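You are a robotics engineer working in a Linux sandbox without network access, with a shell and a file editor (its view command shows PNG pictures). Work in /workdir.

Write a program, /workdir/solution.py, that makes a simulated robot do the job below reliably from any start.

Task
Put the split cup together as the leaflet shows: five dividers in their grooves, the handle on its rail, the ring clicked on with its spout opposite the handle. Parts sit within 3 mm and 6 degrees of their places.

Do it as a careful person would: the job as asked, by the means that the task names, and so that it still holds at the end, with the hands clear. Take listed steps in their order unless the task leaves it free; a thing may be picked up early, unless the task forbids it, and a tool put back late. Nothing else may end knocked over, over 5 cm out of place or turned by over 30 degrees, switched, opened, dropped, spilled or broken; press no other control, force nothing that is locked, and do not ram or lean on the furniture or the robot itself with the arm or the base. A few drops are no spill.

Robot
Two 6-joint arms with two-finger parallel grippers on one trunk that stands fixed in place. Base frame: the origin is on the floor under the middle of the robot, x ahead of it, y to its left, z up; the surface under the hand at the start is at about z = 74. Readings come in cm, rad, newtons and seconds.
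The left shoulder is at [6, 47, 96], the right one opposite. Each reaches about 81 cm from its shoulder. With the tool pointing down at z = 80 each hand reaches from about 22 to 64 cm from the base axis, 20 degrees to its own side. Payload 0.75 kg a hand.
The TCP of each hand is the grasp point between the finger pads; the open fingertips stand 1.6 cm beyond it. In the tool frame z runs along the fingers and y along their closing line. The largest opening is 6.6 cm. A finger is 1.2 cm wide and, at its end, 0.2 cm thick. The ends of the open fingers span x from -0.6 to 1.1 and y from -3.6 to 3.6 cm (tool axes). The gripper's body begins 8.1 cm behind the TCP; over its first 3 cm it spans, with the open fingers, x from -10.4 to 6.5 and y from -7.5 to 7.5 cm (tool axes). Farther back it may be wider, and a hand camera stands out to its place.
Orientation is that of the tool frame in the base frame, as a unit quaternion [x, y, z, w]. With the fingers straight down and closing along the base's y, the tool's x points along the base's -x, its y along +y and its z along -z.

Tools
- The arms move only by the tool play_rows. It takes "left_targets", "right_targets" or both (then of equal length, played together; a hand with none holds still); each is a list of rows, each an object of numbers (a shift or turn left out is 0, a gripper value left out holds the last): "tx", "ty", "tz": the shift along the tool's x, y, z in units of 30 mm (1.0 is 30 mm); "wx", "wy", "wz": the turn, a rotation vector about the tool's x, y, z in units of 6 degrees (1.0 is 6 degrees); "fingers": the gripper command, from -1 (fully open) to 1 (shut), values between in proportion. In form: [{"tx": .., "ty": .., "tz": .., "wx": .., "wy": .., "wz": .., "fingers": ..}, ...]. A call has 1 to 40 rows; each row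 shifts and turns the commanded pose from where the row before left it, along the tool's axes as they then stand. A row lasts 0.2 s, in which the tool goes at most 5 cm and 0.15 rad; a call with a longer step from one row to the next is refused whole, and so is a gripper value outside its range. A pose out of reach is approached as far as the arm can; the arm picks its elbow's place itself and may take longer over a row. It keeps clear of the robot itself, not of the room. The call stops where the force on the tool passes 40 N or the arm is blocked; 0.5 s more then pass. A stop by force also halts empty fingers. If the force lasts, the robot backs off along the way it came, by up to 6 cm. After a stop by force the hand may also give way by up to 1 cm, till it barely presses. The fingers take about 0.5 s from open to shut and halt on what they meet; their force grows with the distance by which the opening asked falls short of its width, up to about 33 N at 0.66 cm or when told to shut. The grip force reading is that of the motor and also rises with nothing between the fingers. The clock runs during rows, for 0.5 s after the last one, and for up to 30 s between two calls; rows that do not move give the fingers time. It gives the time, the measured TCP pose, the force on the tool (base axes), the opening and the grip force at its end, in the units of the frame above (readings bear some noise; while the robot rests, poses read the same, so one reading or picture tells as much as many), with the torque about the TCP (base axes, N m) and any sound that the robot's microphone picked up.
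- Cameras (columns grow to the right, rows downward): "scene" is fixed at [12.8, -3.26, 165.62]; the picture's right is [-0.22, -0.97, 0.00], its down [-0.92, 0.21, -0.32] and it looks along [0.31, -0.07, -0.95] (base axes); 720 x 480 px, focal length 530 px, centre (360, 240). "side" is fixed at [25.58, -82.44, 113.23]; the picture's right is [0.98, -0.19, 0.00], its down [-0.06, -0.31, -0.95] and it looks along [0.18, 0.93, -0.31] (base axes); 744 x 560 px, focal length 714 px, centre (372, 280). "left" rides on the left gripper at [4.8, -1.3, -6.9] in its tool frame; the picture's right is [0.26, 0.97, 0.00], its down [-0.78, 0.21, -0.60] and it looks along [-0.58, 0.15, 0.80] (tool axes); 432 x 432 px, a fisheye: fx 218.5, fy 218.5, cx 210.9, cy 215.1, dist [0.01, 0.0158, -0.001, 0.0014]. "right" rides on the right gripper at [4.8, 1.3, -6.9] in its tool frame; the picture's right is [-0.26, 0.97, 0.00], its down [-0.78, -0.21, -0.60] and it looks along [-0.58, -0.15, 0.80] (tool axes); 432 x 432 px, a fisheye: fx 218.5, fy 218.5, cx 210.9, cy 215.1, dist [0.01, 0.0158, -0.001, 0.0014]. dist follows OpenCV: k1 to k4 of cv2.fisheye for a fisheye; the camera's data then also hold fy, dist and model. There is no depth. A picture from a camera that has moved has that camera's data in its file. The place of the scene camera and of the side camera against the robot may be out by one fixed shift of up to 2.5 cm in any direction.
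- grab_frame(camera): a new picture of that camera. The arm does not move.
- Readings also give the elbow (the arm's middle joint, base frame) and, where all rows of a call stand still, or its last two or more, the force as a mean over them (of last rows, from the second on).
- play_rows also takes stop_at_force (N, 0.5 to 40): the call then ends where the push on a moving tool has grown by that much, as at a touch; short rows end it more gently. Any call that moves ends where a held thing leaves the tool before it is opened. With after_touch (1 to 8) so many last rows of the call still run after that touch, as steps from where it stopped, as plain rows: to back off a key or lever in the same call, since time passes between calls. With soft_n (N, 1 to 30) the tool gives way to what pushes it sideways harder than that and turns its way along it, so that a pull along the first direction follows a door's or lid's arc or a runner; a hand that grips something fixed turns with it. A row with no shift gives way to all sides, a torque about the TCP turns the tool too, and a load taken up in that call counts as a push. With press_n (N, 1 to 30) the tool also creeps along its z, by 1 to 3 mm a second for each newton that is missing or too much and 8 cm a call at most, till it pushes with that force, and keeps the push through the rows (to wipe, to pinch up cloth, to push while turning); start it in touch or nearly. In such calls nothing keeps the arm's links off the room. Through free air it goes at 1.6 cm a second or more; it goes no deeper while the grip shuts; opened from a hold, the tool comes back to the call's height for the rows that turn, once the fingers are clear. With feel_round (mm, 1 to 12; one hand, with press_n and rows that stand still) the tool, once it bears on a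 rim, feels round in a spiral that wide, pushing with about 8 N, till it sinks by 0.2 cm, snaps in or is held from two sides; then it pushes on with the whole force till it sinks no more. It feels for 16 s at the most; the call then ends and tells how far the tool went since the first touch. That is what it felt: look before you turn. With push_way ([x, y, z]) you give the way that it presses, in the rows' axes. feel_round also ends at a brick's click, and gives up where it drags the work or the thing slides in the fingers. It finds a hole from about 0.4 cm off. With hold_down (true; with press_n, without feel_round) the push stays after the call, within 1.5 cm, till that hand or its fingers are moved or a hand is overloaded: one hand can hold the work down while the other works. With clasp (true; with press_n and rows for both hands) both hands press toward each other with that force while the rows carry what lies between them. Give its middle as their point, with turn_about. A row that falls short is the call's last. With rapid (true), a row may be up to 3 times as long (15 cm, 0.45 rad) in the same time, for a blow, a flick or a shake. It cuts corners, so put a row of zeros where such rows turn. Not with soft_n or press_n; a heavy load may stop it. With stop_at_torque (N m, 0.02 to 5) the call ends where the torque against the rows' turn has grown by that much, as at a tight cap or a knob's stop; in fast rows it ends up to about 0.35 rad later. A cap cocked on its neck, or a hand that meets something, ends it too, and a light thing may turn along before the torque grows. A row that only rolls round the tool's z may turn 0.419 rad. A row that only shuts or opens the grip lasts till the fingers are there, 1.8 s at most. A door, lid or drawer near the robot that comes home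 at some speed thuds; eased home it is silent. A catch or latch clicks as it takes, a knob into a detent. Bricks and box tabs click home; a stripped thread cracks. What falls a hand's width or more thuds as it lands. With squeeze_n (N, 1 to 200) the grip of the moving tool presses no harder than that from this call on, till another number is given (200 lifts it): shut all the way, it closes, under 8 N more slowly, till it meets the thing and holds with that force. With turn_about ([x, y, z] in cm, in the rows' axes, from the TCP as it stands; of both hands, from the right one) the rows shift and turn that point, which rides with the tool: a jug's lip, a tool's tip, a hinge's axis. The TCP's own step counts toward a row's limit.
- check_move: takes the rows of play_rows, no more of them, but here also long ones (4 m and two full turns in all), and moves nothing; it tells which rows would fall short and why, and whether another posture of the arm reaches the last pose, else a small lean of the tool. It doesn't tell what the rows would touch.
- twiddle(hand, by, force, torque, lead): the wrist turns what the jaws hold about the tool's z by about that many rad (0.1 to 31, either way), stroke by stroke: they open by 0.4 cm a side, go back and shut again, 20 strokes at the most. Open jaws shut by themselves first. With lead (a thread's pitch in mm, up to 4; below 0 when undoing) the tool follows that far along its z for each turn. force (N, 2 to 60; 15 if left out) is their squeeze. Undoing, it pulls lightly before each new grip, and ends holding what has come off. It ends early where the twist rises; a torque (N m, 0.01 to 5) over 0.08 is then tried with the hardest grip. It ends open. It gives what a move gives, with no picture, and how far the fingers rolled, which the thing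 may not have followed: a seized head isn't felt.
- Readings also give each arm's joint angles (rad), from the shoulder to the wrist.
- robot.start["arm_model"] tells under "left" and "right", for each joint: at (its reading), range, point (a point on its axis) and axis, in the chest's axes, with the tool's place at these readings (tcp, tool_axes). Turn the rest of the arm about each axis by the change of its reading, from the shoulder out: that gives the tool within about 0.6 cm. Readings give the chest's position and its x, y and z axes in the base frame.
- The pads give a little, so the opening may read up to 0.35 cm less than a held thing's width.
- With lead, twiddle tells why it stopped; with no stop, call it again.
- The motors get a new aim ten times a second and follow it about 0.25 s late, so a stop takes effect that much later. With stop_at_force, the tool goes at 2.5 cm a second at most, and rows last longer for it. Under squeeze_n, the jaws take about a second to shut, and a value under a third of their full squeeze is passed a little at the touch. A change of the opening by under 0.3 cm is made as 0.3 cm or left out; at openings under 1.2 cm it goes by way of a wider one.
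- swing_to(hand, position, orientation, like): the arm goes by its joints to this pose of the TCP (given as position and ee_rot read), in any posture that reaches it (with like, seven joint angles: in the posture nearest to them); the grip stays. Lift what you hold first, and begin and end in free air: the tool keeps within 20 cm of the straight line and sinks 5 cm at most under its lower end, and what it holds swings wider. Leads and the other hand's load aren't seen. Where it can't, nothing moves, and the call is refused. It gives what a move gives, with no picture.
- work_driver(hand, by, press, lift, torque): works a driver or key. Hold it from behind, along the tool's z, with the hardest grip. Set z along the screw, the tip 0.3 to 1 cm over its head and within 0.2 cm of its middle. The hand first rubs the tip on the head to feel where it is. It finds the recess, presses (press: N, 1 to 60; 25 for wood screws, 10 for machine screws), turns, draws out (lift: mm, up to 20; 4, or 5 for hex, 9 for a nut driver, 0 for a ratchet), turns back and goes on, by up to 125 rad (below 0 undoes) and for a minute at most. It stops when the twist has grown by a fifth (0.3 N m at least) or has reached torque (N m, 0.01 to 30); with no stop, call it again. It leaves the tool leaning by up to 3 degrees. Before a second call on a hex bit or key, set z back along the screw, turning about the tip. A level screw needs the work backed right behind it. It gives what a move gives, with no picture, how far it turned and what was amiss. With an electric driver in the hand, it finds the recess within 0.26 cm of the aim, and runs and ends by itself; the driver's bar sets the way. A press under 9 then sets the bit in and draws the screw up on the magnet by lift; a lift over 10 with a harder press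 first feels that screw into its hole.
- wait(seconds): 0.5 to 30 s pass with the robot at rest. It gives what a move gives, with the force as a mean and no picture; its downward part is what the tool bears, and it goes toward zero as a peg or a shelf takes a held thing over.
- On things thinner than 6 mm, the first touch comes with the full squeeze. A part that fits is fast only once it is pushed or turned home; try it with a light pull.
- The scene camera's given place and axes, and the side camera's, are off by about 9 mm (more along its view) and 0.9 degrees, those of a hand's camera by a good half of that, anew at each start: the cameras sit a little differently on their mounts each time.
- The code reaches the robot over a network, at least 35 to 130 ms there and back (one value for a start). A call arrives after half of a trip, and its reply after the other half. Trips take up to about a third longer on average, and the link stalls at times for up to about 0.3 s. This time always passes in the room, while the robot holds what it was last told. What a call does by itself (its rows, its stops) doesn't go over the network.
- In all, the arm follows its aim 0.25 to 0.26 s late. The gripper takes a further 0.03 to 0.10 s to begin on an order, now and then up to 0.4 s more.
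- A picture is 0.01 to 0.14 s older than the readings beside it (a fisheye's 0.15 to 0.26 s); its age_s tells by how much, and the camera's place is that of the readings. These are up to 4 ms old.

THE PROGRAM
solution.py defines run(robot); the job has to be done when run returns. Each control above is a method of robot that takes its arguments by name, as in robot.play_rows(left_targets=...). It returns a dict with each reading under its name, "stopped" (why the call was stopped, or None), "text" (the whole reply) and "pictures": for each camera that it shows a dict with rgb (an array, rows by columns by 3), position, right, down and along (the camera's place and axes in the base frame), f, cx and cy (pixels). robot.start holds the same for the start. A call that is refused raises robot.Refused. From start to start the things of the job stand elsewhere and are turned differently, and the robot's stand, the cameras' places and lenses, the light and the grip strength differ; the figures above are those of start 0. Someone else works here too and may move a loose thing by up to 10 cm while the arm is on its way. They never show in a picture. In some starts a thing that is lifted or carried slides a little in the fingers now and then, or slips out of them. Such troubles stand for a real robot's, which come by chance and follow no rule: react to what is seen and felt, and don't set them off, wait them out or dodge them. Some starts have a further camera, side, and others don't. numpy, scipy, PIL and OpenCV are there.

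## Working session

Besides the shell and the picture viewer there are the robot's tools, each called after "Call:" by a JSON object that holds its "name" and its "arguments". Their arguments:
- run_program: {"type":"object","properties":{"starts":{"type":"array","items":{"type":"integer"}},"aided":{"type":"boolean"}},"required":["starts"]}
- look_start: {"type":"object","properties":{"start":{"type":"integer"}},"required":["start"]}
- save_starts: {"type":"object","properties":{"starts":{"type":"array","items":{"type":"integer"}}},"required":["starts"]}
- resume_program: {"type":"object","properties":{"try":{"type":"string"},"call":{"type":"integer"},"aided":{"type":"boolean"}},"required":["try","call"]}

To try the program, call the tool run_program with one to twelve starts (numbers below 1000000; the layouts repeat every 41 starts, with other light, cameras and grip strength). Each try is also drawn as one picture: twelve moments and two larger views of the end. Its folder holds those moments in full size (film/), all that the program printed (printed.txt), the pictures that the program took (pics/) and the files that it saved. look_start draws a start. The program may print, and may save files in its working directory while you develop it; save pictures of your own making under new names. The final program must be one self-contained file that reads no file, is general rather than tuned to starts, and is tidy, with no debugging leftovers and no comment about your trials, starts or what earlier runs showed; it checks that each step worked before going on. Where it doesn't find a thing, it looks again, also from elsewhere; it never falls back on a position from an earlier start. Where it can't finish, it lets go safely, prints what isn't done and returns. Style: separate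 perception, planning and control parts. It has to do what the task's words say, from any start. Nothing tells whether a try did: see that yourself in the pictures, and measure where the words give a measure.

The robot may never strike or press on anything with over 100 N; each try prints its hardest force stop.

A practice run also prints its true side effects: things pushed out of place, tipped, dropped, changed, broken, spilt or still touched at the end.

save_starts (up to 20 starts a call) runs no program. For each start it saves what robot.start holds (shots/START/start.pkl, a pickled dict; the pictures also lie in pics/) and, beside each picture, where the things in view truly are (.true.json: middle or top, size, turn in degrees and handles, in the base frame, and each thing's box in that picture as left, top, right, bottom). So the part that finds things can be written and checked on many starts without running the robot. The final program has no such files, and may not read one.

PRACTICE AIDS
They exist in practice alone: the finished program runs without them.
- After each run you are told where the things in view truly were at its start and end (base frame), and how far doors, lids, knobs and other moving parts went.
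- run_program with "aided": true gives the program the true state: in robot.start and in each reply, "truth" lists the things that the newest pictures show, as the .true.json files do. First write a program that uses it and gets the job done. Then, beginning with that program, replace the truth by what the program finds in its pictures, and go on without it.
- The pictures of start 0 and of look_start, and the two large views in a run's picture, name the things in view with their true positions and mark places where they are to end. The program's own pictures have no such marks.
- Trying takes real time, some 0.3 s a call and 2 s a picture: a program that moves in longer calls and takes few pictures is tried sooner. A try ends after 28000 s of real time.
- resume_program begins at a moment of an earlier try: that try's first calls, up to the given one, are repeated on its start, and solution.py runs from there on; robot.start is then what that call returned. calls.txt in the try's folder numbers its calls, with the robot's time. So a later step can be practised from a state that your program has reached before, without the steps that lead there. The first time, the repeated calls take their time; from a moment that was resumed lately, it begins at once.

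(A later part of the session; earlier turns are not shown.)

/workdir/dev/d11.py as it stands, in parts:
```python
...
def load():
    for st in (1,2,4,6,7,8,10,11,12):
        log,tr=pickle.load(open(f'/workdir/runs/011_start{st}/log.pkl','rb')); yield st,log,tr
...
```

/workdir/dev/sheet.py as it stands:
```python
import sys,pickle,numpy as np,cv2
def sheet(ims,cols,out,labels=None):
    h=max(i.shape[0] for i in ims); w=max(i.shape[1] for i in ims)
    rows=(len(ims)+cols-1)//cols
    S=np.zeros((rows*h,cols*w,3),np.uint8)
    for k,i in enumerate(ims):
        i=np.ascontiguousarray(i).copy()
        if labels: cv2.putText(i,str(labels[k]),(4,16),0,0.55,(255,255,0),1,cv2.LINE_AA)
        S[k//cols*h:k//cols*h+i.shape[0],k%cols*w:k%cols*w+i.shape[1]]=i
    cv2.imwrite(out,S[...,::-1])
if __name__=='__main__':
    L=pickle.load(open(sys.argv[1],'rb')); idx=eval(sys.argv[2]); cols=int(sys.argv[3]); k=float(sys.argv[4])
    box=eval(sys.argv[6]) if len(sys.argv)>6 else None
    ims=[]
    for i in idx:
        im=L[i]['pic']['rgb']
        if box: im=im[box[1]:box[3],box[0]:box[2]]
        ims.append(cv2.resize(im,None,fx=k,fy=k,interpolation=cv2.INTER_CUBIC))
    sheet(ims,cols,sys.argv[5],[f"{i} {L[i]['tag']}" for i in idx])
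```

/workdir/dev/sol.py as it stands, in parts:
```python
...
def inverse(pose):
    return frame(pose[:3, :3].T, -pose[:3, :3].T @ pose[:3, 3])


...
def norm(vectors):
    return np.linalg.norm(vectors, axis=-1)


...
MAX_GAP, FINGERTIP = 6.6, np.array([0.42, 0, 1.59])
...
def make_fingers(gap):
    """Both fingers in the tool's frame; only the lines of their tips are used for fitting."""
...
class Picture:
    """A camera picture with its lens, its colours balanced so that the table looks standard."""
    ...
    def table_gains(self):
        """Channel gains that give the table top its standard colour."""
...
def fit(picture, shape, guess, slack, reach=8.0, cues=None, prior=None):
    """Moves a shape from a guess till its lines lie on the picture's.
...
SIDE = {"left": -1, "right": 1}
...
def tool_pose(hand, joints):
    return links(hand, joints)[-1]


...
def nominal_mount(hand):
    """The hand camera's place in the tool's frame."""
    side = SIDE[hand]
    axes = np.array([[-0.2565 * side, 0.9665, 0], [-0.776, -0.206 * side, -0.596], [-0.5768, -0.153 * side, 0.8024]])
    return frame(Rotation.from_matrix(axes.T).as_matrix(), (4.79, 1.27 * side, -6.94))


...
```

```bash
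cd /workdir/dev; cat > t.py <<'EOF'
import pickle,numpy as np,cv2
from sol import *
from sheet import sheet
np.set_printoptions(precision=1,suppress=True,linewidth=200)
S=[100, 257, 1003, 2048, 5555, 9001, 12345, 23456, 40404, 77777, 100003, 200017, 314159, 420000, 555555, 654321, 700001, 812345, 900900, 999998]
ims=[]
for s in S:
    st=pickle.load(open(f'/workdir/shots/{s}/start.pkl','rb')); P=st['pictures']; o=[]
    for h in SIDE:
        j=np.delete(st[h+'_joint angles'],2); T=tool_pose(h,j); p=Picture(P[h],T@nominal_mount(h)); p=Picture(P[h],p.pose,p.table_gains())
        f=fit(p,make_fingers(MAX_GAP),inverse(nominal_mount(h)),[0.5,0.5,0.5,0.01,0.01,0.01],reach=28)
        o+=[f"{norm(T[:3,3]-st[h+'_position']):.2f} m{norm((T@nominal_mount(h))[:3,3]-P[h]['position']):.2f} f{P[h]['f']:.0f} {P[h].get('model')} {P[h]['rgb'].shape[0]} sup{f.support:.2f}"]
    print(s,s%41,np.array(st['chest position']),np.array(P['scene']['position']),round(P['scene']['f']),P['scene']['rgb'].shape[:2],*o)
    ims.append(cv2.resize(P['scene']['rgb'],(360,240),interpolation=cv2.INTER_AREA))
sheet(ims,5,'/workdir/view/a.png',S)
EOF
python3 t.py
```

```text
100 18 [ 0. -0. 96.] [ 54.2 -16.3 168.9] 519 (480, 720) 0.03 m0.11 f218 fisheye 432 sup1.00 0.08 m0.17 f218 fisheye 432 sup0.99
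257 11 [-0. -0. 96.] [ 40.8 -17.8 207. ] 659 (480, 720) 0.05 m0.10 f218 fisheye 432 sup0.96 0.04 m0.16 f218 fisheye 432 sup0.98
1003 19 [ 0.  0. 96.] [  9.5 -22.3 171.3] 483 (480, 720) 0.08 m0.17 f218 fisheye 432 sup0.99 0.05 m0.07 f218 fisheye 432 sup0.97
2048 39 [ 0. -0. 96.] [ 45.6 -18.4 180.2] 540 (480, 720) 0.06 m0.11 f218 fisheye 432 sup0.99 0.04 m0.15 f218 fisheye 432 sup0.98
5555 20 [-0. -0. 96.] [ -0.9 -46.7 202.2] 659 (480, 720) 0.05 m0.14 f218 fisheye 432 sup1.00 0.06 m0.15 f218 fisheye 432 sup0.99
9001 22 [-0. -0. 96.] [ 55.9  27.5 207.8] 659 (480, 720) 0.04 m0.09 f218 fisheye 432 sup0.98 0.03 m0.11 f218 fisheye 432 sup0.97
12345 4 [ 0.  0. 96.] [ -6.5  28.7 202.2] 659 (480, 720) 0.07 m0.14 f218 fisheye 432 sup0.99 0.08 m0.13 f218 fisheye 432 sup0.99
23456 4 [-0. -0. 96.] [ 13.7   6.1 174.9] 575 (480, 720) 0.05 m0.13 f218 fisheye 432 sup0.99 0.07 m0.18 f218 fisheye 432 sup0.99
40404 19 [-0. -0. 96.] [ 51.7  16.4 209. ] 619 (480, 720) 0.09 m0.11 f218 fisheye 432 sup0.99 0.06 m0.11 f218 fisheye 432 sup0.99
77777 0 [-0. -0. 96.] [  9.8 -12.7 164.7] 587 (480, 720) 0.04 m0.15 f218 fisheye 432 sup1.00 0.04 m0.08 f218 fisheye 432 sup0.98
100003 4 [-0. -0. 96.] [ 16.8  30.1 169.2] 590 (480, 720) 0.08 m0.15 f218 fisheye 432 sup0.99 0.06 m0.14 f218 fisheye 432 sup0.97
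200017 19 [ 0.  0. 96.] [ 12.4 -14.  173.6] 454 (480, 720) 0.04 m0.11 f218 fisheye 432 sup1.00 0.05 m0.21 f218 fisheye 432 sup1.00
314159 17 [ 0. -0. 96.] [ 63.6   9.6 168.6] 510 (480, 720) 0.08 m0.20 f218 fisheye 432 sup0.98 0.07 m0.12 f218 fisheye 432 sup0.97
420000 37 [ 0.  0. 96.] [ 22.6  11.4 171.1] 585 (480, 720) 0.03 m0.12 f218 fisheye 432 sup0.99 0.04 m0.48 f218 fisheye 432 sup1.00
555555 5 [-0.  0. 96.] [ 15.5   3.4 168.4] 515 (480, 720) 0.05 m0.16 f218 fisheye 432 sup0.98 0.02 m0.14 f218 fisheye 432 sup0.97
654321 2 [-0. -0. 96.] [ 23.3  12.  172.5] 562 (480, 720) 0.05 m0.22 f218 fisheye 432 sup0.96 0.06 m0.12 f218 fisheye 432 sup0.98
700001 8 [ 0.  0. 96.] [ 17.4 -25.3 167.6] 659 (480, 720) 0.04 m0.09 f218 fisheye 432 sup0.99 0.08 m0.22 f218 fisheye 432 sup0.99
812345 12 [ 0.  0. 96.] [ 24.2 -12.1 178. ] 613 (480, 720) 0.08 m0.07 f218 fisheye 432 sup0.98 0.07 m0.25 f218 fisheye 432 sup1.00
900900 7 [ 0. -0. 96.] [ 21.6  27.6 167.1] 629 (480, 720) 0.06 m0.11 f218 fisheye 432 sup0.99 0.06 m0.12 f218 fisheye 432 sup0.95
999998 8 [-0.  0. 96.] [ 42.4 -13.6 173.1] 523 (480, 720) 0.07 m0.13 f218 fisheye 432 sup1.00 0.08 m0.16 f218 fisheye 432 sup0.93
```

View /workdir/view/a.png

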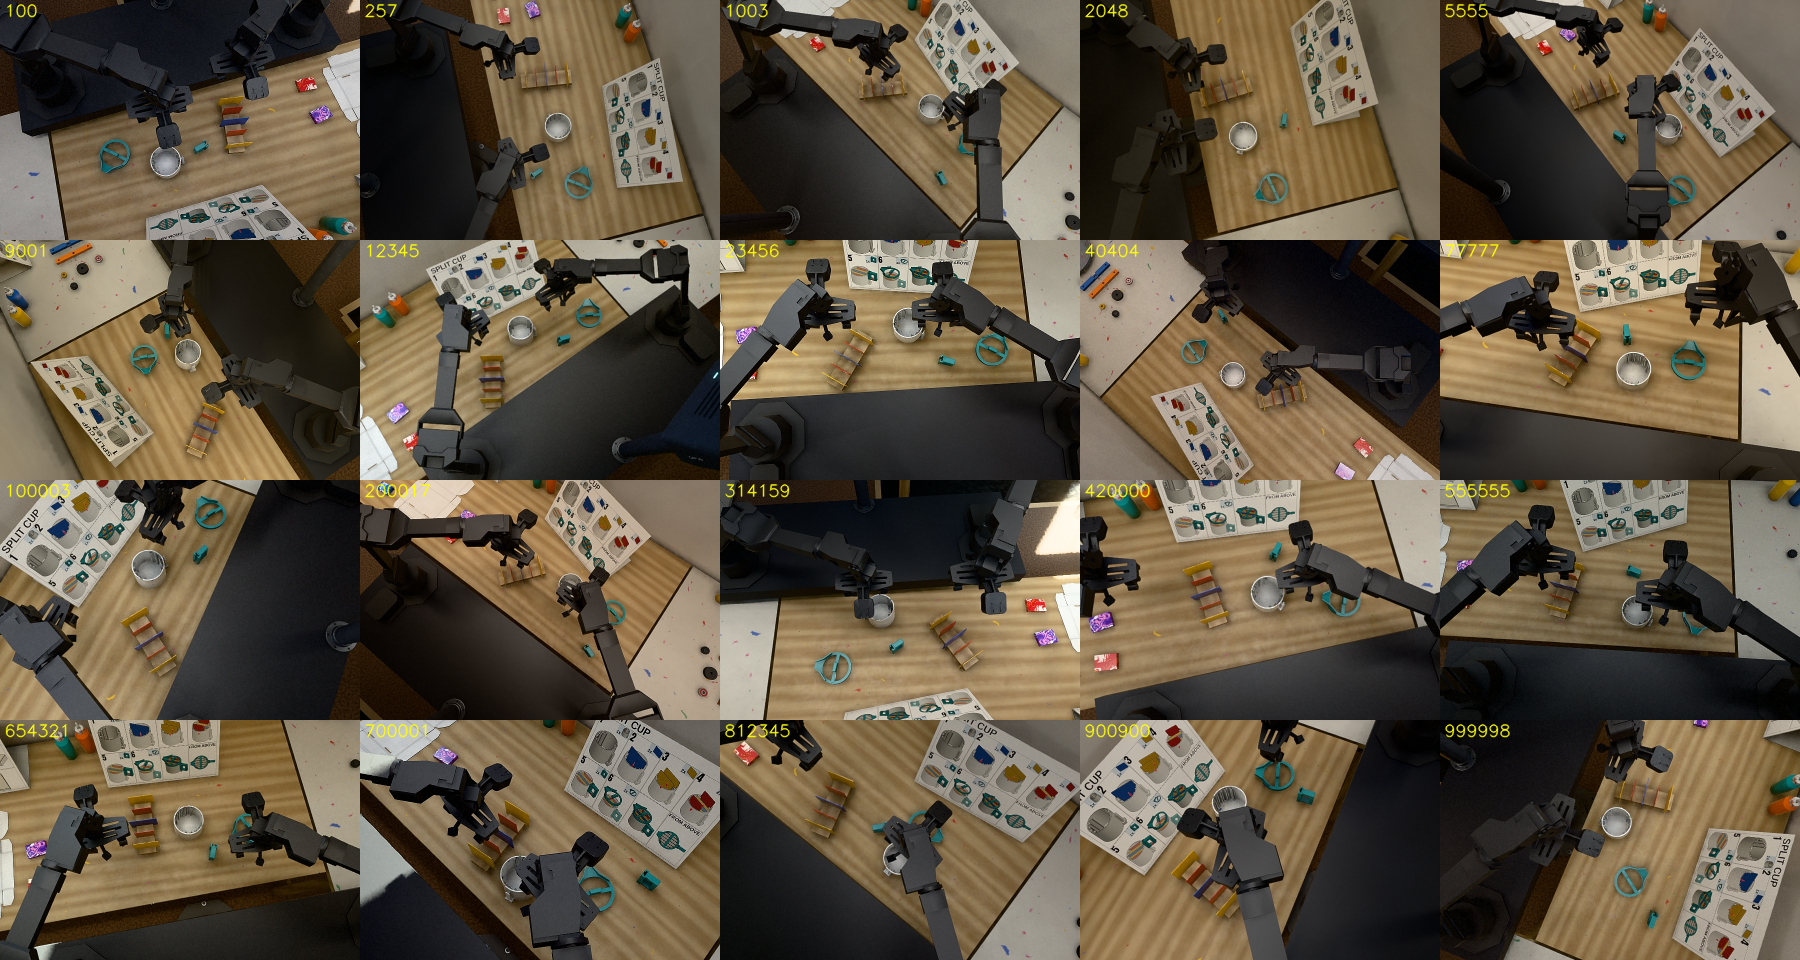

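```bash
cd /workdir; ls; wc -l src/*; ls runs | tail -5
```

```text
dev
pics
runs
shots
solution.py
src
start0
view
   200 src/00_geometry.py
   102 src/10_models.py
   421 src/20_perception.py
   147 src/30_kinematics.py
   318 src/35_scene.py
   328 src/40_planning.py
   167 src/50_control.py
   502 src/60_task.py
  2185 total
025_start13
025_start15
025_start16
025_start4
025_start7
```

```bash
cd /workdir/dev; python3 build.py h_log.py; cat h_log.py; cat build.py; cat ../src/60*
```

```text
import pickle,traceback,os,time
LOG=open('log.txt','w'); STATE=dict(n=0,calls=0,t=0,truth={}); REC=[]; MOVES=[]; CASES=[]
def _fmt(a):
    if isinstance(a,Fit): return f'[sup {a.support:.2f} n {a.count}]'
    if isinstance(a,np.ndarray) and a.shape==(4,4): return '(%.2f %.2f %.2f yaw %.1f lean %.1f)'%(*a[:3,3],yaw_of(a)/DEG,lean_of(a)/DEG)
    if isinstance(a,np.ndarray) and a.shape==(6,): return '<%.2f %.2f %.2f | %.1f %.1f %.1f>'%(*a[:3],*a[3:]/DEG)
    if isinstance(a,np.ndarray): return str(a.round(2).tolist())
    if isinstance(a,(float,np.floating)): return f'{a:.2f}'
    if isinstance(a,(tuple,list)): return ' '.join(map(_fmt,a))
    return str(a)
def note(*a,picture=None,thing=None,eyes=None):
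    tag=''
    if picture is not None:
        f=[x for x in a if isinstance(x,Fit)][0]; STATE['n']+=1; tag=f" #{STATE['n']}"; k=2
        cues=cup_cues(picture,f.pose,2.,eyes.scene.empty_grooves,eyes.scene.fitted) if thing is eyes.scene.cup else outline_cues(picture,thing.shape,f.pose,2.)
        im=cv2.resize(np.clip(picture.rgb,0,255).astype(np.uint8),None,fx=k,fy=k,interpolation=cv2.INTER_CUBIC)
        for c in cues:
            hit=((c.scores>.2)&(abs(c.offsets)<1.2)).any(1)
            for (x,y),h in zip(c.lines.pixels,hit): cv2.circle(im,(int(((x+.5)*k-.5)*8),int(((y+.5)*k-.5)*8)),7,(0,255,0) if h else (255,0,255),-1,cv2.LINE_AA,3)
        names={id(CUP):'CUP',id(HANDLE):'HANDLE',id(RING):'RING',id(RACK):'RACK',id(LEAFLET):'LEAFLET',**{id(v):k for k,v in DIVIDERS.items()}}
        key=lambda s:names.get(id(s)) or round(2*abs(s.corners[0,1]),1)
        CASES.append(dict(n=STATE['n'],kind=a[0],rec=max(i for i,r in enumerate(REC) if r[0]=='grab_frame'),gains=dict(eyes.gains),pose=picture.pose,blockers=[(key(s),p) for s,p in picture.blockers],shape=key(thing.shape),fit=f.pose,support=f.support,empty=eyes.scene.empty_grooves,fitted=[(key(s),p) for s,p in eyes.scene.fitted]))
        cv2.imwrite(f"v{STATE['n']:03d}.jpg",im[...,::-1],[1,88])
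    LOG.write(f"c{STATE['calls']} "+_fmt(a)+tag+'\n'); LOG.flush()
def heard(r,arm):
    MOVES.append((STATE['calls'],arm.hand,arm.goal,arm.ways,joints_for(arm.hand,arm.command),arm.joints,arm.gap,arm.load and arm.load.name))
    keys=[k for k in r if 'sound' in k or 'hear' in k or 'micro' in k]
    if keys or r['stopped']: note('REPLY',r['stopped'],{k:r[k] for k in keys},arm.gap)
    elif any(w in r['text'] for w in ('click','thud','sound')): note('TEXT',r['text'][-300:])
class Recorder:
    def __init__(s,robot): s.robot=robot; s.start=robot.start; s.Refused=robot.Refused
    def __getattr__(s,name):
        def call(**kw):
            STATE['calls']+=1; r=getattr(s.robot,name)(**kw); STATE['t']=r.get('t',STATE['t'])
            REC.append((name,dict({k:v for k,v in r.items() if k!='pictures' or name=='grab_frame'},kw=kw)))
            if name=='grab_frame' and r.get('truth'):
                for t in r['truth']:
                    key=t['name']; v=(*t['centre'],t['yaw'],t['tilt'],*t['foot_top_z']); old=STATE['truth'].setdefault(key,[])
                    if v not in old and 'leaflet' not in key:
                        if old and 'divider' not in key or old and STATE['calls']>9: note('   TRUTH',key,str(v))
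                        old.append(v)
            return r
        return call
_run=run
def run(robot):
    t=time.process_time()
    try: _run(Recorder(robot))
    except Exception: print(traceback.format_exc()[-900:])
    print('calls',STATE['calls'],'t',STATE['t'],'cpu',round(time.process_time()-t))
    pickle.dump(({k:v for k,v in robot.start.items()},REC,CASES),open('rec.pkl','wb')); pickle.dump(MOVES,open('moves.pkl','wb'))
import glob,sys,re
def source(debug=True):
    s=''.join(open(f).read() for f in sorted(glob.glob('/workdir/src/*.py')))
    if not debug: s=''.join(l for l in s.splitlines(True) if not l.rstrip().endswith('#D'))
    return s.rstrip()+'\n'
if __name__=='__main__':
    open('/workdir/dev/sol.py','w').write(source()+'\ndef note(*a,**k): pass\ndef heard(*a): pass\n')
    if len(sys.argv)>1:
        if sys.argv[1]=='final': open('/workdir/solution.py','w').write(source(False))
        else: open('/workdir/solution.py','w').write(source()+'\n\n'+''.join(open('/workdir/dev/'+f).read() for f in sys.argv[1:]))
# ======================================================================================
# Handling things
# ======================================================================================

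CLOSE_LOOK = 2.6        # height above a grasp of the last look


class Handler:
    """Looks for things, takes them, carries them and leaves them."""

    def __init__(self, robot):
        self.scene = Scene()
        self.estimator = Estimator([self.scene.cup] + self.scene.parts)
        self.eyes = Eyes(robot, self.scene, self.estimator)
        self.arms = {hand: Arm(robot, hand, self.estimator) for hand in SIDE}

    # ---- moving ----

    def travel(self, arm, goal, ignoring=(), floors=(SAFE_HEIGHT,)):
        points = swept_points(arm.gap, arm.load, arm.grip)
        poses = route(arm.hand, arm.aim, goal, points, self.scene.standing(*ignoring), floors)
        if poses is None:
            raise Trouble("there is no clear way for the %s arm" % arm.hand)
        arm.glide(poses, 2.5 if arm.load else 3.5, eased=True)
        arm.take_stock()

    def park(self, arm):
        if norm((arm.aim - parking(arm.hand))[:3, 3]) > 6:
            self.travel(arm, parking(arm.hand))

    def use(self, hand):
        """The arm that works next; the other one makes way."""
        for other in self.arms.values():
            if other.hand != hand:
                self.park(other)
        return self.arms[hand]

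    # ---- looking ----

    def calibrate(self, arm):
        arm.open_to(MAX_GAP)
        for view in [None, parking(arm.hand)] + [tool_at((30, y * -SIDE[arm.hand], 102), 0, 0) for y in (35, 25, 45)]:
            if view is not None:
                self.travel(arm, view)
            if self.eyes.calibrate(arm):
                return
        raise Trouble("the %s hand's camera doesn't show its fingers" % arm.hand)

    def overviews(self, skip):
        """Pictures of the table from the fixed cameras and then from the hands, leaving out the first few."""
        views = [(camera, None) for camera in self.eyes.fixed_cameras]
        views += [(hand, y * SIDE[hand]) for y in (-18, -2, -36) for hand in self.scene.free_hands]
        for camera, y in views[skip % len(views):]:
            if y is None:
                for arm in self.arms.values():
                    self.park(arm)
                yield self.eyes.overview(camera)
            else:
                arm = self.use(camera)
                arm.open_to(MAX_GAP)
                self.travel(arm, tool_at((36, y, 104), 0, -25 * DEG))
                yield self.eyes.hand_overview(arm)

    def survey(self, things, skip=0):
        """Finds these things wherever they stand on the table."""
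        for picture in self.overviews(skip):
            if self.scene.table is None:
                self.eyes.spot_furniture(picture)
            things = [thing for thing in things if not self.eyes.spot(picture, thing)]
            if not things:
                return
        raise Trouble("the %s can't be found" % things[0].name)

    def seek(self, lost):
        """Looks over the whole table anew, and for a lost thing from a further place each time."""
        lost.seen_close = False
        picture = next(self.overviews(0))
        for thing in self.scene.loose_things:
            self.eyes.spot(picture, thing)
        sought = self.scene.rack if lost.slot is not None else lost
        lost.times_lost += 1
        if not lost.is_astray:
            self.survey([sought], skip=lost.times_lost - 1)

    def looks(self, arm):
        """Pictures from where a hand is, and then from higher up and aside."""
        yield self.eyes.picture(arm)
        for aside, up in ((2, 2), (-5, 5)):
            self.travel(arm, shift(z=up) @ arm.aim @ shift(y=aside * SIDE[arm.hand]))
            yield self.eyes.picture(arm)

    def find(self, arm, thing):
        """Measures a thing with a hand's camera; gives the picture."""
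        for picture in self.looks(arm):
            if self.eyes.locate(arm, picture, thing):
                return picture
        raise Lost(thing)

    def view(self, thing, headings, ahead):
        """Takes a free hand's camera to look at a thing, along one of that hand's headings; gives the arm, or None."""
        target, obstacles = thing.pose[:3, 3] + thing.shape.high[2] / 2 * Z, self.scene.standing()
        poses = {hand: viewpoint(hand, self.estimator.mounts[hand], target, headings[hand], ahead, obstacles)
                 for hand in self.scene.free_hands}
        hand = min((hand for hand in poses if poses[hand] is not None), key=lambda h: effort(h, poses[h]), default=None)
        if hand is None:
            return None
        arm = self.use(hand)
        arm.open_to(MAX_GAP)
        self.travel(arm, poses[hand])
        return arm

    def look_at(self, thing):
        arm = self.view(thing, {hand: bearing(hand, thing.pose[:3, 3]) for hand in SIDE}, 6 * DEG)
        if arm:
            self.find(arm, thing)

    def views_of_cup(self, detours):
        """Takes a free hand's camera to look along the cup's grooves, turned by each of these angles; gives the arms."""
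        cup = self.scene.cup
        for detour in detours:
            heading = yaw_of(cup.pose) + detour * DEG
            arm = self.view(cup, dict.fromkeys(SIDE, heading + np.pi), 12 * DEG) \
                or self.view(cup, dict.fromkeys(SIDE, heading), 12 * DEG)
            if arm:
                yield arm

    def examine_cup(self, with_rail):
        """Makes sure of the line of the cup's grooves, and if asked, of the end at which its rail is."""
        cup = self.scene.cup
        votes = np.exp(-(wrap(2 * (CUP_YAWS - yaw_of(cup.pose))) / (24 * DEG)) ** 2)
        for arm in self.views_of_cup((0, 180, 50, 0, -50, 0, 120, -120, 0)):
            votes = 0.8 * votes + self.eyes.cup_votes(arm, self.find(arm, cup))
            change = wrap(votes.argmax() * DEG - yaw_of(cup.pose))
            lead = lead_of(votes if with_rail else np.maximum(votes[:180], votes[180:]))
            note('examine', arm.hand, change / DEG, votes.max(), lead)  #D
            if abs(change) > 3 * DEG and (with_rail or lead > 1.2 or abs(change) < 170 * DEG):
                self.estimator.put(cup, cup.pose @ turn(Z, change), STANDING * [1, 1, 1, 1, 1, 0.3])
            if abs(wrap(2 * change)) < 8 * DEG and votes.max() > 2.2 and lead > 1.0:
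                return
        raise Trouble("the cup's grooves can't be made out")

    # ---- taking and leaving ----

    def grip(self, thing, grasp):
        """Shuts a hand on a thing; gives the arm."""
        arm = self.use(grasp.hand)
        arm.open_to(grasp.opening if thing.seen_close else MAX_GAP)
        far_look = height = max(SAFE_HEIGHT + 3.5 - (thing.pose @ grasp.pose)[2, 3], 6)
        for _ in range(7):
            close = height == CLOSE_LOOK
            self.travel(arm, shift(z=height) @ thing.pose @ grasp.pose, self.scene.neighbours(thing) if close else ())
            if close:
                arm.settle(arm.aim, tolerance=0.25)
            self.find(arm, thing)
            goal = thing.pose @ grasp.pose
            miss = norm((goal - arm.pose)[:2, 3]) + 3 * norm(to_twist(inverse(arm.pose) @ goal)[3:])
            note('approach', thing.name, arm.hand, height, miss)  #D
            if miss > 4 or joints_for(arm.hand, goal)[2] < 0.4:
                raise Trouble("the %s has to be taken another way" % thing.name)
            if close and miss < 0.6:
                break
            height = CLOSE_LOOK if miss < 2 else far_look
            arm.open_to(grasp.opening)
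        else:
            raise Trouble("the hand doesn't come to rest over the " + thing.name)
        if not arm.descend([shift(z=CLOSE_LOOK - 0.4) @ goal, goal], 0.8):
            raise Trouble("the fingers landed on something")
        grip = inverse(arm.pose) @ thing.pose
        arm.open_to(0)
        note('shut', thing.name, arm.gap, arm.lag, to_twist(grip @ grasp.pose))  #D
        if not max(grasp.width - 0.4, EMPTY_GAP) < arm.gap < grasp.width + 0.4:
            arm.open_to(grasp.opening)
            raise Lost(thing, "wasn't between the fingers")
        slid = to_twist(grip @ grasp.pose) * [1, 0, 1, 0, 1, 0]
        arm.load, arm.grip, thing.grasp = thing, from_twist(slid) @ inverse(grasp.pose), grasp
        return arm

    def take(self, thing, grasp):
        arm = self.grip(thing, grasp)
        if thing.slot is not None:
            self.draw_from_rack(arm)
        else:
            arm.lift(CARRY_HEIGHT)
        arm.take_stock()
        return arm

    def draw_from_rack(self, arm):
        """Lifts a divider leaning toward the rack's middle; leaning away, it would wedge and take the rack along."""
        divider = arm.load
        foot, inward = (arm.aim @ arm.grip)[:3, 3], -np.sign(divider.slot) * self.scene.rack.pose[:3, 1]
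        level = upright(*foot, yaw_of(arm.aim @ arm.grip)) @ inverse(arm.grip)
        try:
            arm.glide([shift(z=height) @ about(foot + Z, turn(np.cross(Z, inward), lean * DEG)) @ level
                       for height, lean in ((0.1, 1.5), (1.0, 2.0), (2.8, 2.5))], 0.4)
            arm.lift(7.2, 1.5)
        finally:
            if arm.load:
                divider.slot = None

    def let_go(self, arm, opening, rise):
        arm.unload()
        arm.open_to(opening)
        arm.lift(rise)
        arm.take_stock()

    def set_down(self, arm, place):
        """Carries the held thing low over the table and stands it there."""
        thing, opening = arm.load, arm.load.grasp.opening
        self.eyes.measure_grip(arm, self.eyes.picture(arm))
        self.travel(arm, shift(z=CARRY_HEIGHT) @ place @ inverse(arm.grip), floors=TABLE + np.array([CARRY_HEIGHT, 7, 10.5]))
        self.eyes.measure_grip(arm, self.eyes.picture(arm))
        arm.descend([shift(z=height) @ place @ inverse(arm.grip) for height in (2.0, -0.2)], 0.4)
        note('set down', arm.lag, (arm.pose @ arm.grip)[2, 3])  #D
        self.let_go(arm, opening, 4)
        self.estimator.put(thing, upright(*thing.pose[:2, 3], TABLE, yaw_of(thing.pose)), JUST_LEFT)

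    def move_thing(self, thing, place, grasp):
        arm = self.take(thing, grasp)
        self.set_down(arm, place)
        self.find(arm, thing)

    def slide_rack(self, divider, grasp, distance):
        """Slides the rack along its length by one of its dividers."""
        arm, rack = self.grip(divider, grasp), self.scene.rack
        try:
            arm.glide([shift(*distance * rack.pose[:3, 1]) @ arm.aim], 0.4, eased=True)
            self.scene.rack_slid += distance
        finally:
            if arm.load:
                self.let_go(arm, grasp.opening, 6)
        self.eyes.place_rack(rack.pose @ shift(y=distance))
        self.find(arm, divider)


# ======================================================================================
# The job
# ======================================================================================

def foot_miss(shape, pose, wanted):
    """How far the foot of a shape is from where it should be, along each axis."""
    foot = shape.corners[shape.corners[:, 2] < 0.01]
    if shape is HANDLE:
        foot = foot[foot[:, 0] < -1.5]
    return np.abs(apply(pose, foot) - apply(wanted, foot)).max(0)


class Job(Handler):
    """The leaflet's steps.  Each can be begun again after a trouble."""

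    def prepare(self):
        for arm in self.arms.values():
            self.calibrate(arm)
            self.park(arm)
        self.survey(self.scene.loose_things)

    def stand_cup(self, forced=False):
        """Moves the cup if the arms reach it clearly better elsewhere; tells whether it did."""
        plan = plan_cup_move(self.scene, forced)
        if plan:
            self.move_thing(self.scene.cup, *plan)
        return plan is not None

    def place_cup(self):
        for thing in (self.scene.ring, self.scene.handle, self.scene.dividers[0]):
            if not thing.seen_close:
                self.look_at(thing)
        self.examine_cup(with_rail=False)
        self.stand_cup()
        self.examine_cup(with_rail=True)

    def rearrange(self, part, seat):
        """Moves the cup or a part that can't be fitted as they stand; tells whether there was a way to."""
        if self.stand_cup():
            return True
        if part.grasp and not part.is_divider:
            self.put_down(self.arms[part.grasp.hand])
            return True
        move = None if part.is_divider else plan_part_move(self.scene, part, seat)
        if move:
            self.move_thing(part, *move)
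            return True
        return bool(ways_to_take(self.scene, part, False, self.scene.cup)) and self.stand_cup(forced=True)

    def fetch(self, parts, seat):
        """Takes one of these parts so that it can be fitted; gives the arm and the seat."""
        scene = self.scene
        if not scene.cup.seen_close:
            self.examine_cup(with_rail=True)
        if not (parts[0].is_divider or parts[0].seen_close):
            self.look_at(parts[0])
        for _ in range(4):
            plan = plan_fitting(scene, parts, seat)
            if plan:
                part, seat, grasp = plan
                if not part.grasp:
                    self.take(part, grasp)
                return self.use(grasp.hand), seat
            if not self.rearrange(parts[0], seat):
                break
        raise Trouble("the %s can't be brought to the cup" % parts[0].name)

    # ---- leading a part into the cup ----

    def observe_fitting(self, arm, after_carrying=False):
        """Measures the cup and the held part; gives the part's pose in the cup's frame."""
        cup = self.scene.cup
        for picture in self.looks(arm):
            if self.eyes.measure_grip(arm, picture) or not after_carrying:
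                break
        else:
            raise Misfit("the %s can't be made out in the fingers" % arm.load.name)
        covered = arm.load is self.scene.ring and (inverse(cup.pose) @ arm.load.pose)[2, 3] < CUP_HEIGHT + 2.3
        if not self.eyes.locate(arm, picture, cup, search=not covered) and not covered:
            raise Lost(cup)
        return inverse(cup.pose) @ arm.pose @ arm.grip

    def tool_for(self, arm, pose):
        """The tool's pose that brings the held part to this pose in the cup's frame."""
        goal = self.scene.cup.pose @ pose @ inverse(arm.grip)
        if joints_for(arm.hand, goal)[2] < 0.3:
            raise Trouble("the cup is out of the %s arm's reach" % arm.hand)
        return goal

    def hover(self, arm, pose, tolerance):
        """Brings the held part to rest over the cup, within a tolerance along the cup's axes."""
        for rise in (2.8, 0.7):
            self.travel(arm, shift(z=rise) @ self.tool_for(arm, pose))
            self.observe_fitting(arm, after_carrying=rise > 1)
        for attempt in range(6):
            goal = self.tool_for(arm, pose)
            if norm((goal - arm.aim)[:2, 3]) > 1.5:
                self.travel(arm, shift(z=2.5) @ goal)
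            arm.settle(goal)
            miss = foot_miss(arm.load.shape, self.observe_fitting(arm), pose)
            note('hover', miss)  #D
            if (miss < np.array(tolerance) * (1 + 0.2 * attempt)).all():
                return
        raise Trouble("the %s doesn't come to rest over its place" % arm.load.name)

    def feed(self, arm, poses, speed):
        arm.glide([self.tool_for(arm, pose) for pose in poses], speed)

    def lead(self, arm, poses, tolerance, corrections=0):
        """Leads the held part slowly through these poses in the cup; tells whether it got to the last one."""
        self.feed(arm, poses, 0.25)
        for left in range(corrections, -1, -1):
            now = self.observe_fitting(arm)
            miss = foot_miss(arm.load.shape, now, poses[-1])
            note('led' if corrections else 'entered', arm.lag, to_twist(inverse(poses[-1]) @ now), miss)  #D
            if (miss < tolerance).all() or not left or miss.max() > 0.8:
                break
            arm.take_stock(0.7)
            self.feed(arm, poses[-1:], 0.25)
        return (miss < tolerance).all()

    def enter(self, arm, seat, over, leaning, inside):
        """Leads the held part a little way into the cup, again if it doesn't go in; gives its pose there.

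        over, leaning, inside: how closely it has to keep to its way at these three stages.
        """
        for _ in range(4):
            way = [seat @ pose for pose in entry_way(arm.load.shape, inverse(arm.grip))]
            self.hover(arm, way[0], over)
            if self.lead(arm, way[1:3], leaning, corrections=2) and self.lead(arm, way[3:], inside):
                return way[-1]
            self.withdraw(arm)
        raise Misfit("the %s doesn't go in" % arm.load.name)

    def confirm_seat(self, arm, part, seat):
        """Looks whether a part is on this seat, and if so takes it as fitted."""
        for picture in self.looks(arm):
            part.seat = seat
            if part is self.scene.ring or self.eyes.locate(arm, picture, self.scene.cup):
                if self.eyes.is_seated(arm, picture, part):
                    return True
            part.seat = None
        return False

    def leave_seated(self, arm, seat, opening, rise):
        """Lets go of a part in the cup and makes sure that it stays on its seat."""
        part = arm.load
        self.let_go(arm, opening, rise)
        if not self.confirm_seat(arm, part, seat):
            raise Lost(part, "isn't on its seat")

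    def has_dropped_in(self, part, seat):
        """Looks from several sides whether a part that was lost has come to rest on its seat."""
        return any(self.confirm_seat(arm, part, seat) for arm in self.views_of_cup((0, 50)))

    # ---- the steps ----

    def fit_divider(self, groove):
        dividers, seat = self.scene.loose_dividers(groove[0]), divider_seat(*groove)
        for divider in dividers:
            if divider.is_astray:
                if self.has_dropped_in(divider, seat):
                    return
                raise DeadEnd("a %s has fallen where the fingers can't take it" % divider.name)
        move = len(self.scene.free_hands) == 2 and plan_rack_move(self.scene)
        if move:
            self.slide_rack(*move)
        arm, seat = self.fetch(dividers, seat)
        entered = self.enter(arm, seat, (0.2, 0.12, 0.5), (0.22, 0.16, 0.3), (0.6, 0.3, 0.7))
        fingertips = apply(inverse(arm.grip), FINGERTIP)[2] + seat[2, 3]
        self.feed(arm, [entered, shift(z=5.2) @ seat, shift(z=max(0.3, CUP_HEIGHT - 1.1 - fingertips)) @ seat], 0.5)
        note('down', arm.lag)  #D
        self.leave_seated(arm, seat, 0.9, 3)

    def fit_handle(self):
        handle = self.scene.handle
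        lost_at_cup = handle.times_lost and norm((handle.pose - self.scene.cup.pose @ HANDLE_SEAT)[:2, 3]) < 9
        if lost_at_cup and not handle.grasp and self.has_dropped_in(handle, HANDLE_SEAT):
            return
        arm, seat = self.fetch([handle], HANDLE_SEAT)
        entered = self.enter(arm, seat, (0.15, 0.07, 0.5), (0.3, 0.15, 0.35), (0.3, 0.3, 0.8))
        self.feed(arm, [entered, shift(z=-0.2) @ seat], 0.5)
        note('down', arm.lag)  #D
        if arm.lag > 0.5:
            arm.press(8, 1.6)
        self.leave_seated(arm, seat, 3.2, 5)

    def fit_ring(self):
        arm, seat = self.fetch([self.scene.ring], RING_SEAT)
        arm.sounds = ""
        self.enter(arm, seat, (0.12, 0.2, 0.5), (0.3, 0.35, 0.5), (0.4, 0.6, 0.8))
        for force in (26, 30, 30):
            arm.press(force, 2.4)
            if "snap" in arm.sounds:
                break
        else:
            raise Misfit("the ring doesn't click on")
        self.let_go(arm, 2.6, 5)
        if not self.confirm_seat(arm, self.scene.ring, seat):
            raise DeadEnd("the ring has clicked, but isn't seen on its seat")

    def finish(self):
        for arm in self.arms.values():
            self.park(arm)

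    # ---- carrying on after troubles ----

    def withdraw(self, arm):
        """Lifts a hand, and what it holds, clear of the work."""
        lowest = apply(arm.pose, swept_points(arm.gap, arm.load, arm.grip))[:, 2].min()
        if lowest < SAFE_HEIGHT and not (arm.load and not arm.load.grasp.for_fitting):
            arm.lift(SAFE_HEIGHT - lowest)
            arm.take_stock()

    def put_down(self, arm):
        self.eyes.measure_grip(arm, self.eyes.picture(arm))
        place = plan_set_down(self.scene, arm.load)
        if place is None:
            raise Trouble("there is no free place for the " + arm.load.name)
        self.set_down(arm, place)

    def recover(self, trouble):
        for arm in self.arms.values():
            self.withdraw(arm)
            take_anew = arm.load and isinstance(trouble, Misfit) and not arm.load.is_divider
            if take_anew or (arm.load and not arm.load.grasp.for_fitting):
                self.put_down(arm)
        if isinstance(trouble, Lost):
            self.seek(trouble.thing)

    def persist(self, step):
        trouble = None
        for _ in range(6):
            try:
                if trouble:
                    self.recover(trouble)
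                return step()
            except Trouble as new_trouble:
                trouble = new_trouble
                note('TROUBLE', trouble)  #D
                print('trouble:', trouble)  #D
        raise DeadEnd(trouble)

    def assemble(self):
        dividers = [functools.partial(self.fit_divider, groove) for groove in GROOVES]
        for step in [self.prepare, self.place_cup, *dividers, self.fit_handle, self.fit_ring, self.finish]:
            self.persist(step)

    def give_up(self):
        """Leaves what is held on the table and takes the hands away, as far as that can be done."""
        for arm in self.arms.values():
            for step in (self.withdraw, self.put_down, self.park):
                if arm.load or step != self.put_down:
                    with contextlib.suppress(Trouble):
                        step(arm)


def run(robot):
    job = Job(robot)
    try:
        job.assemble()
        print("The split cup is put together.")
    except DeadEnd as reason:
        for arm in job.arms.values(): job.eyes.picture(arm)  #D
        job.give_up()
        job.eyes.overview("scene")  #D
        missing = [part.name for part in job.scene.parts if part.seat is None]
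        print("Stopped because %s.  Not fitted: %s." % (reason, ", ".join(missing) or "nothing"))
```

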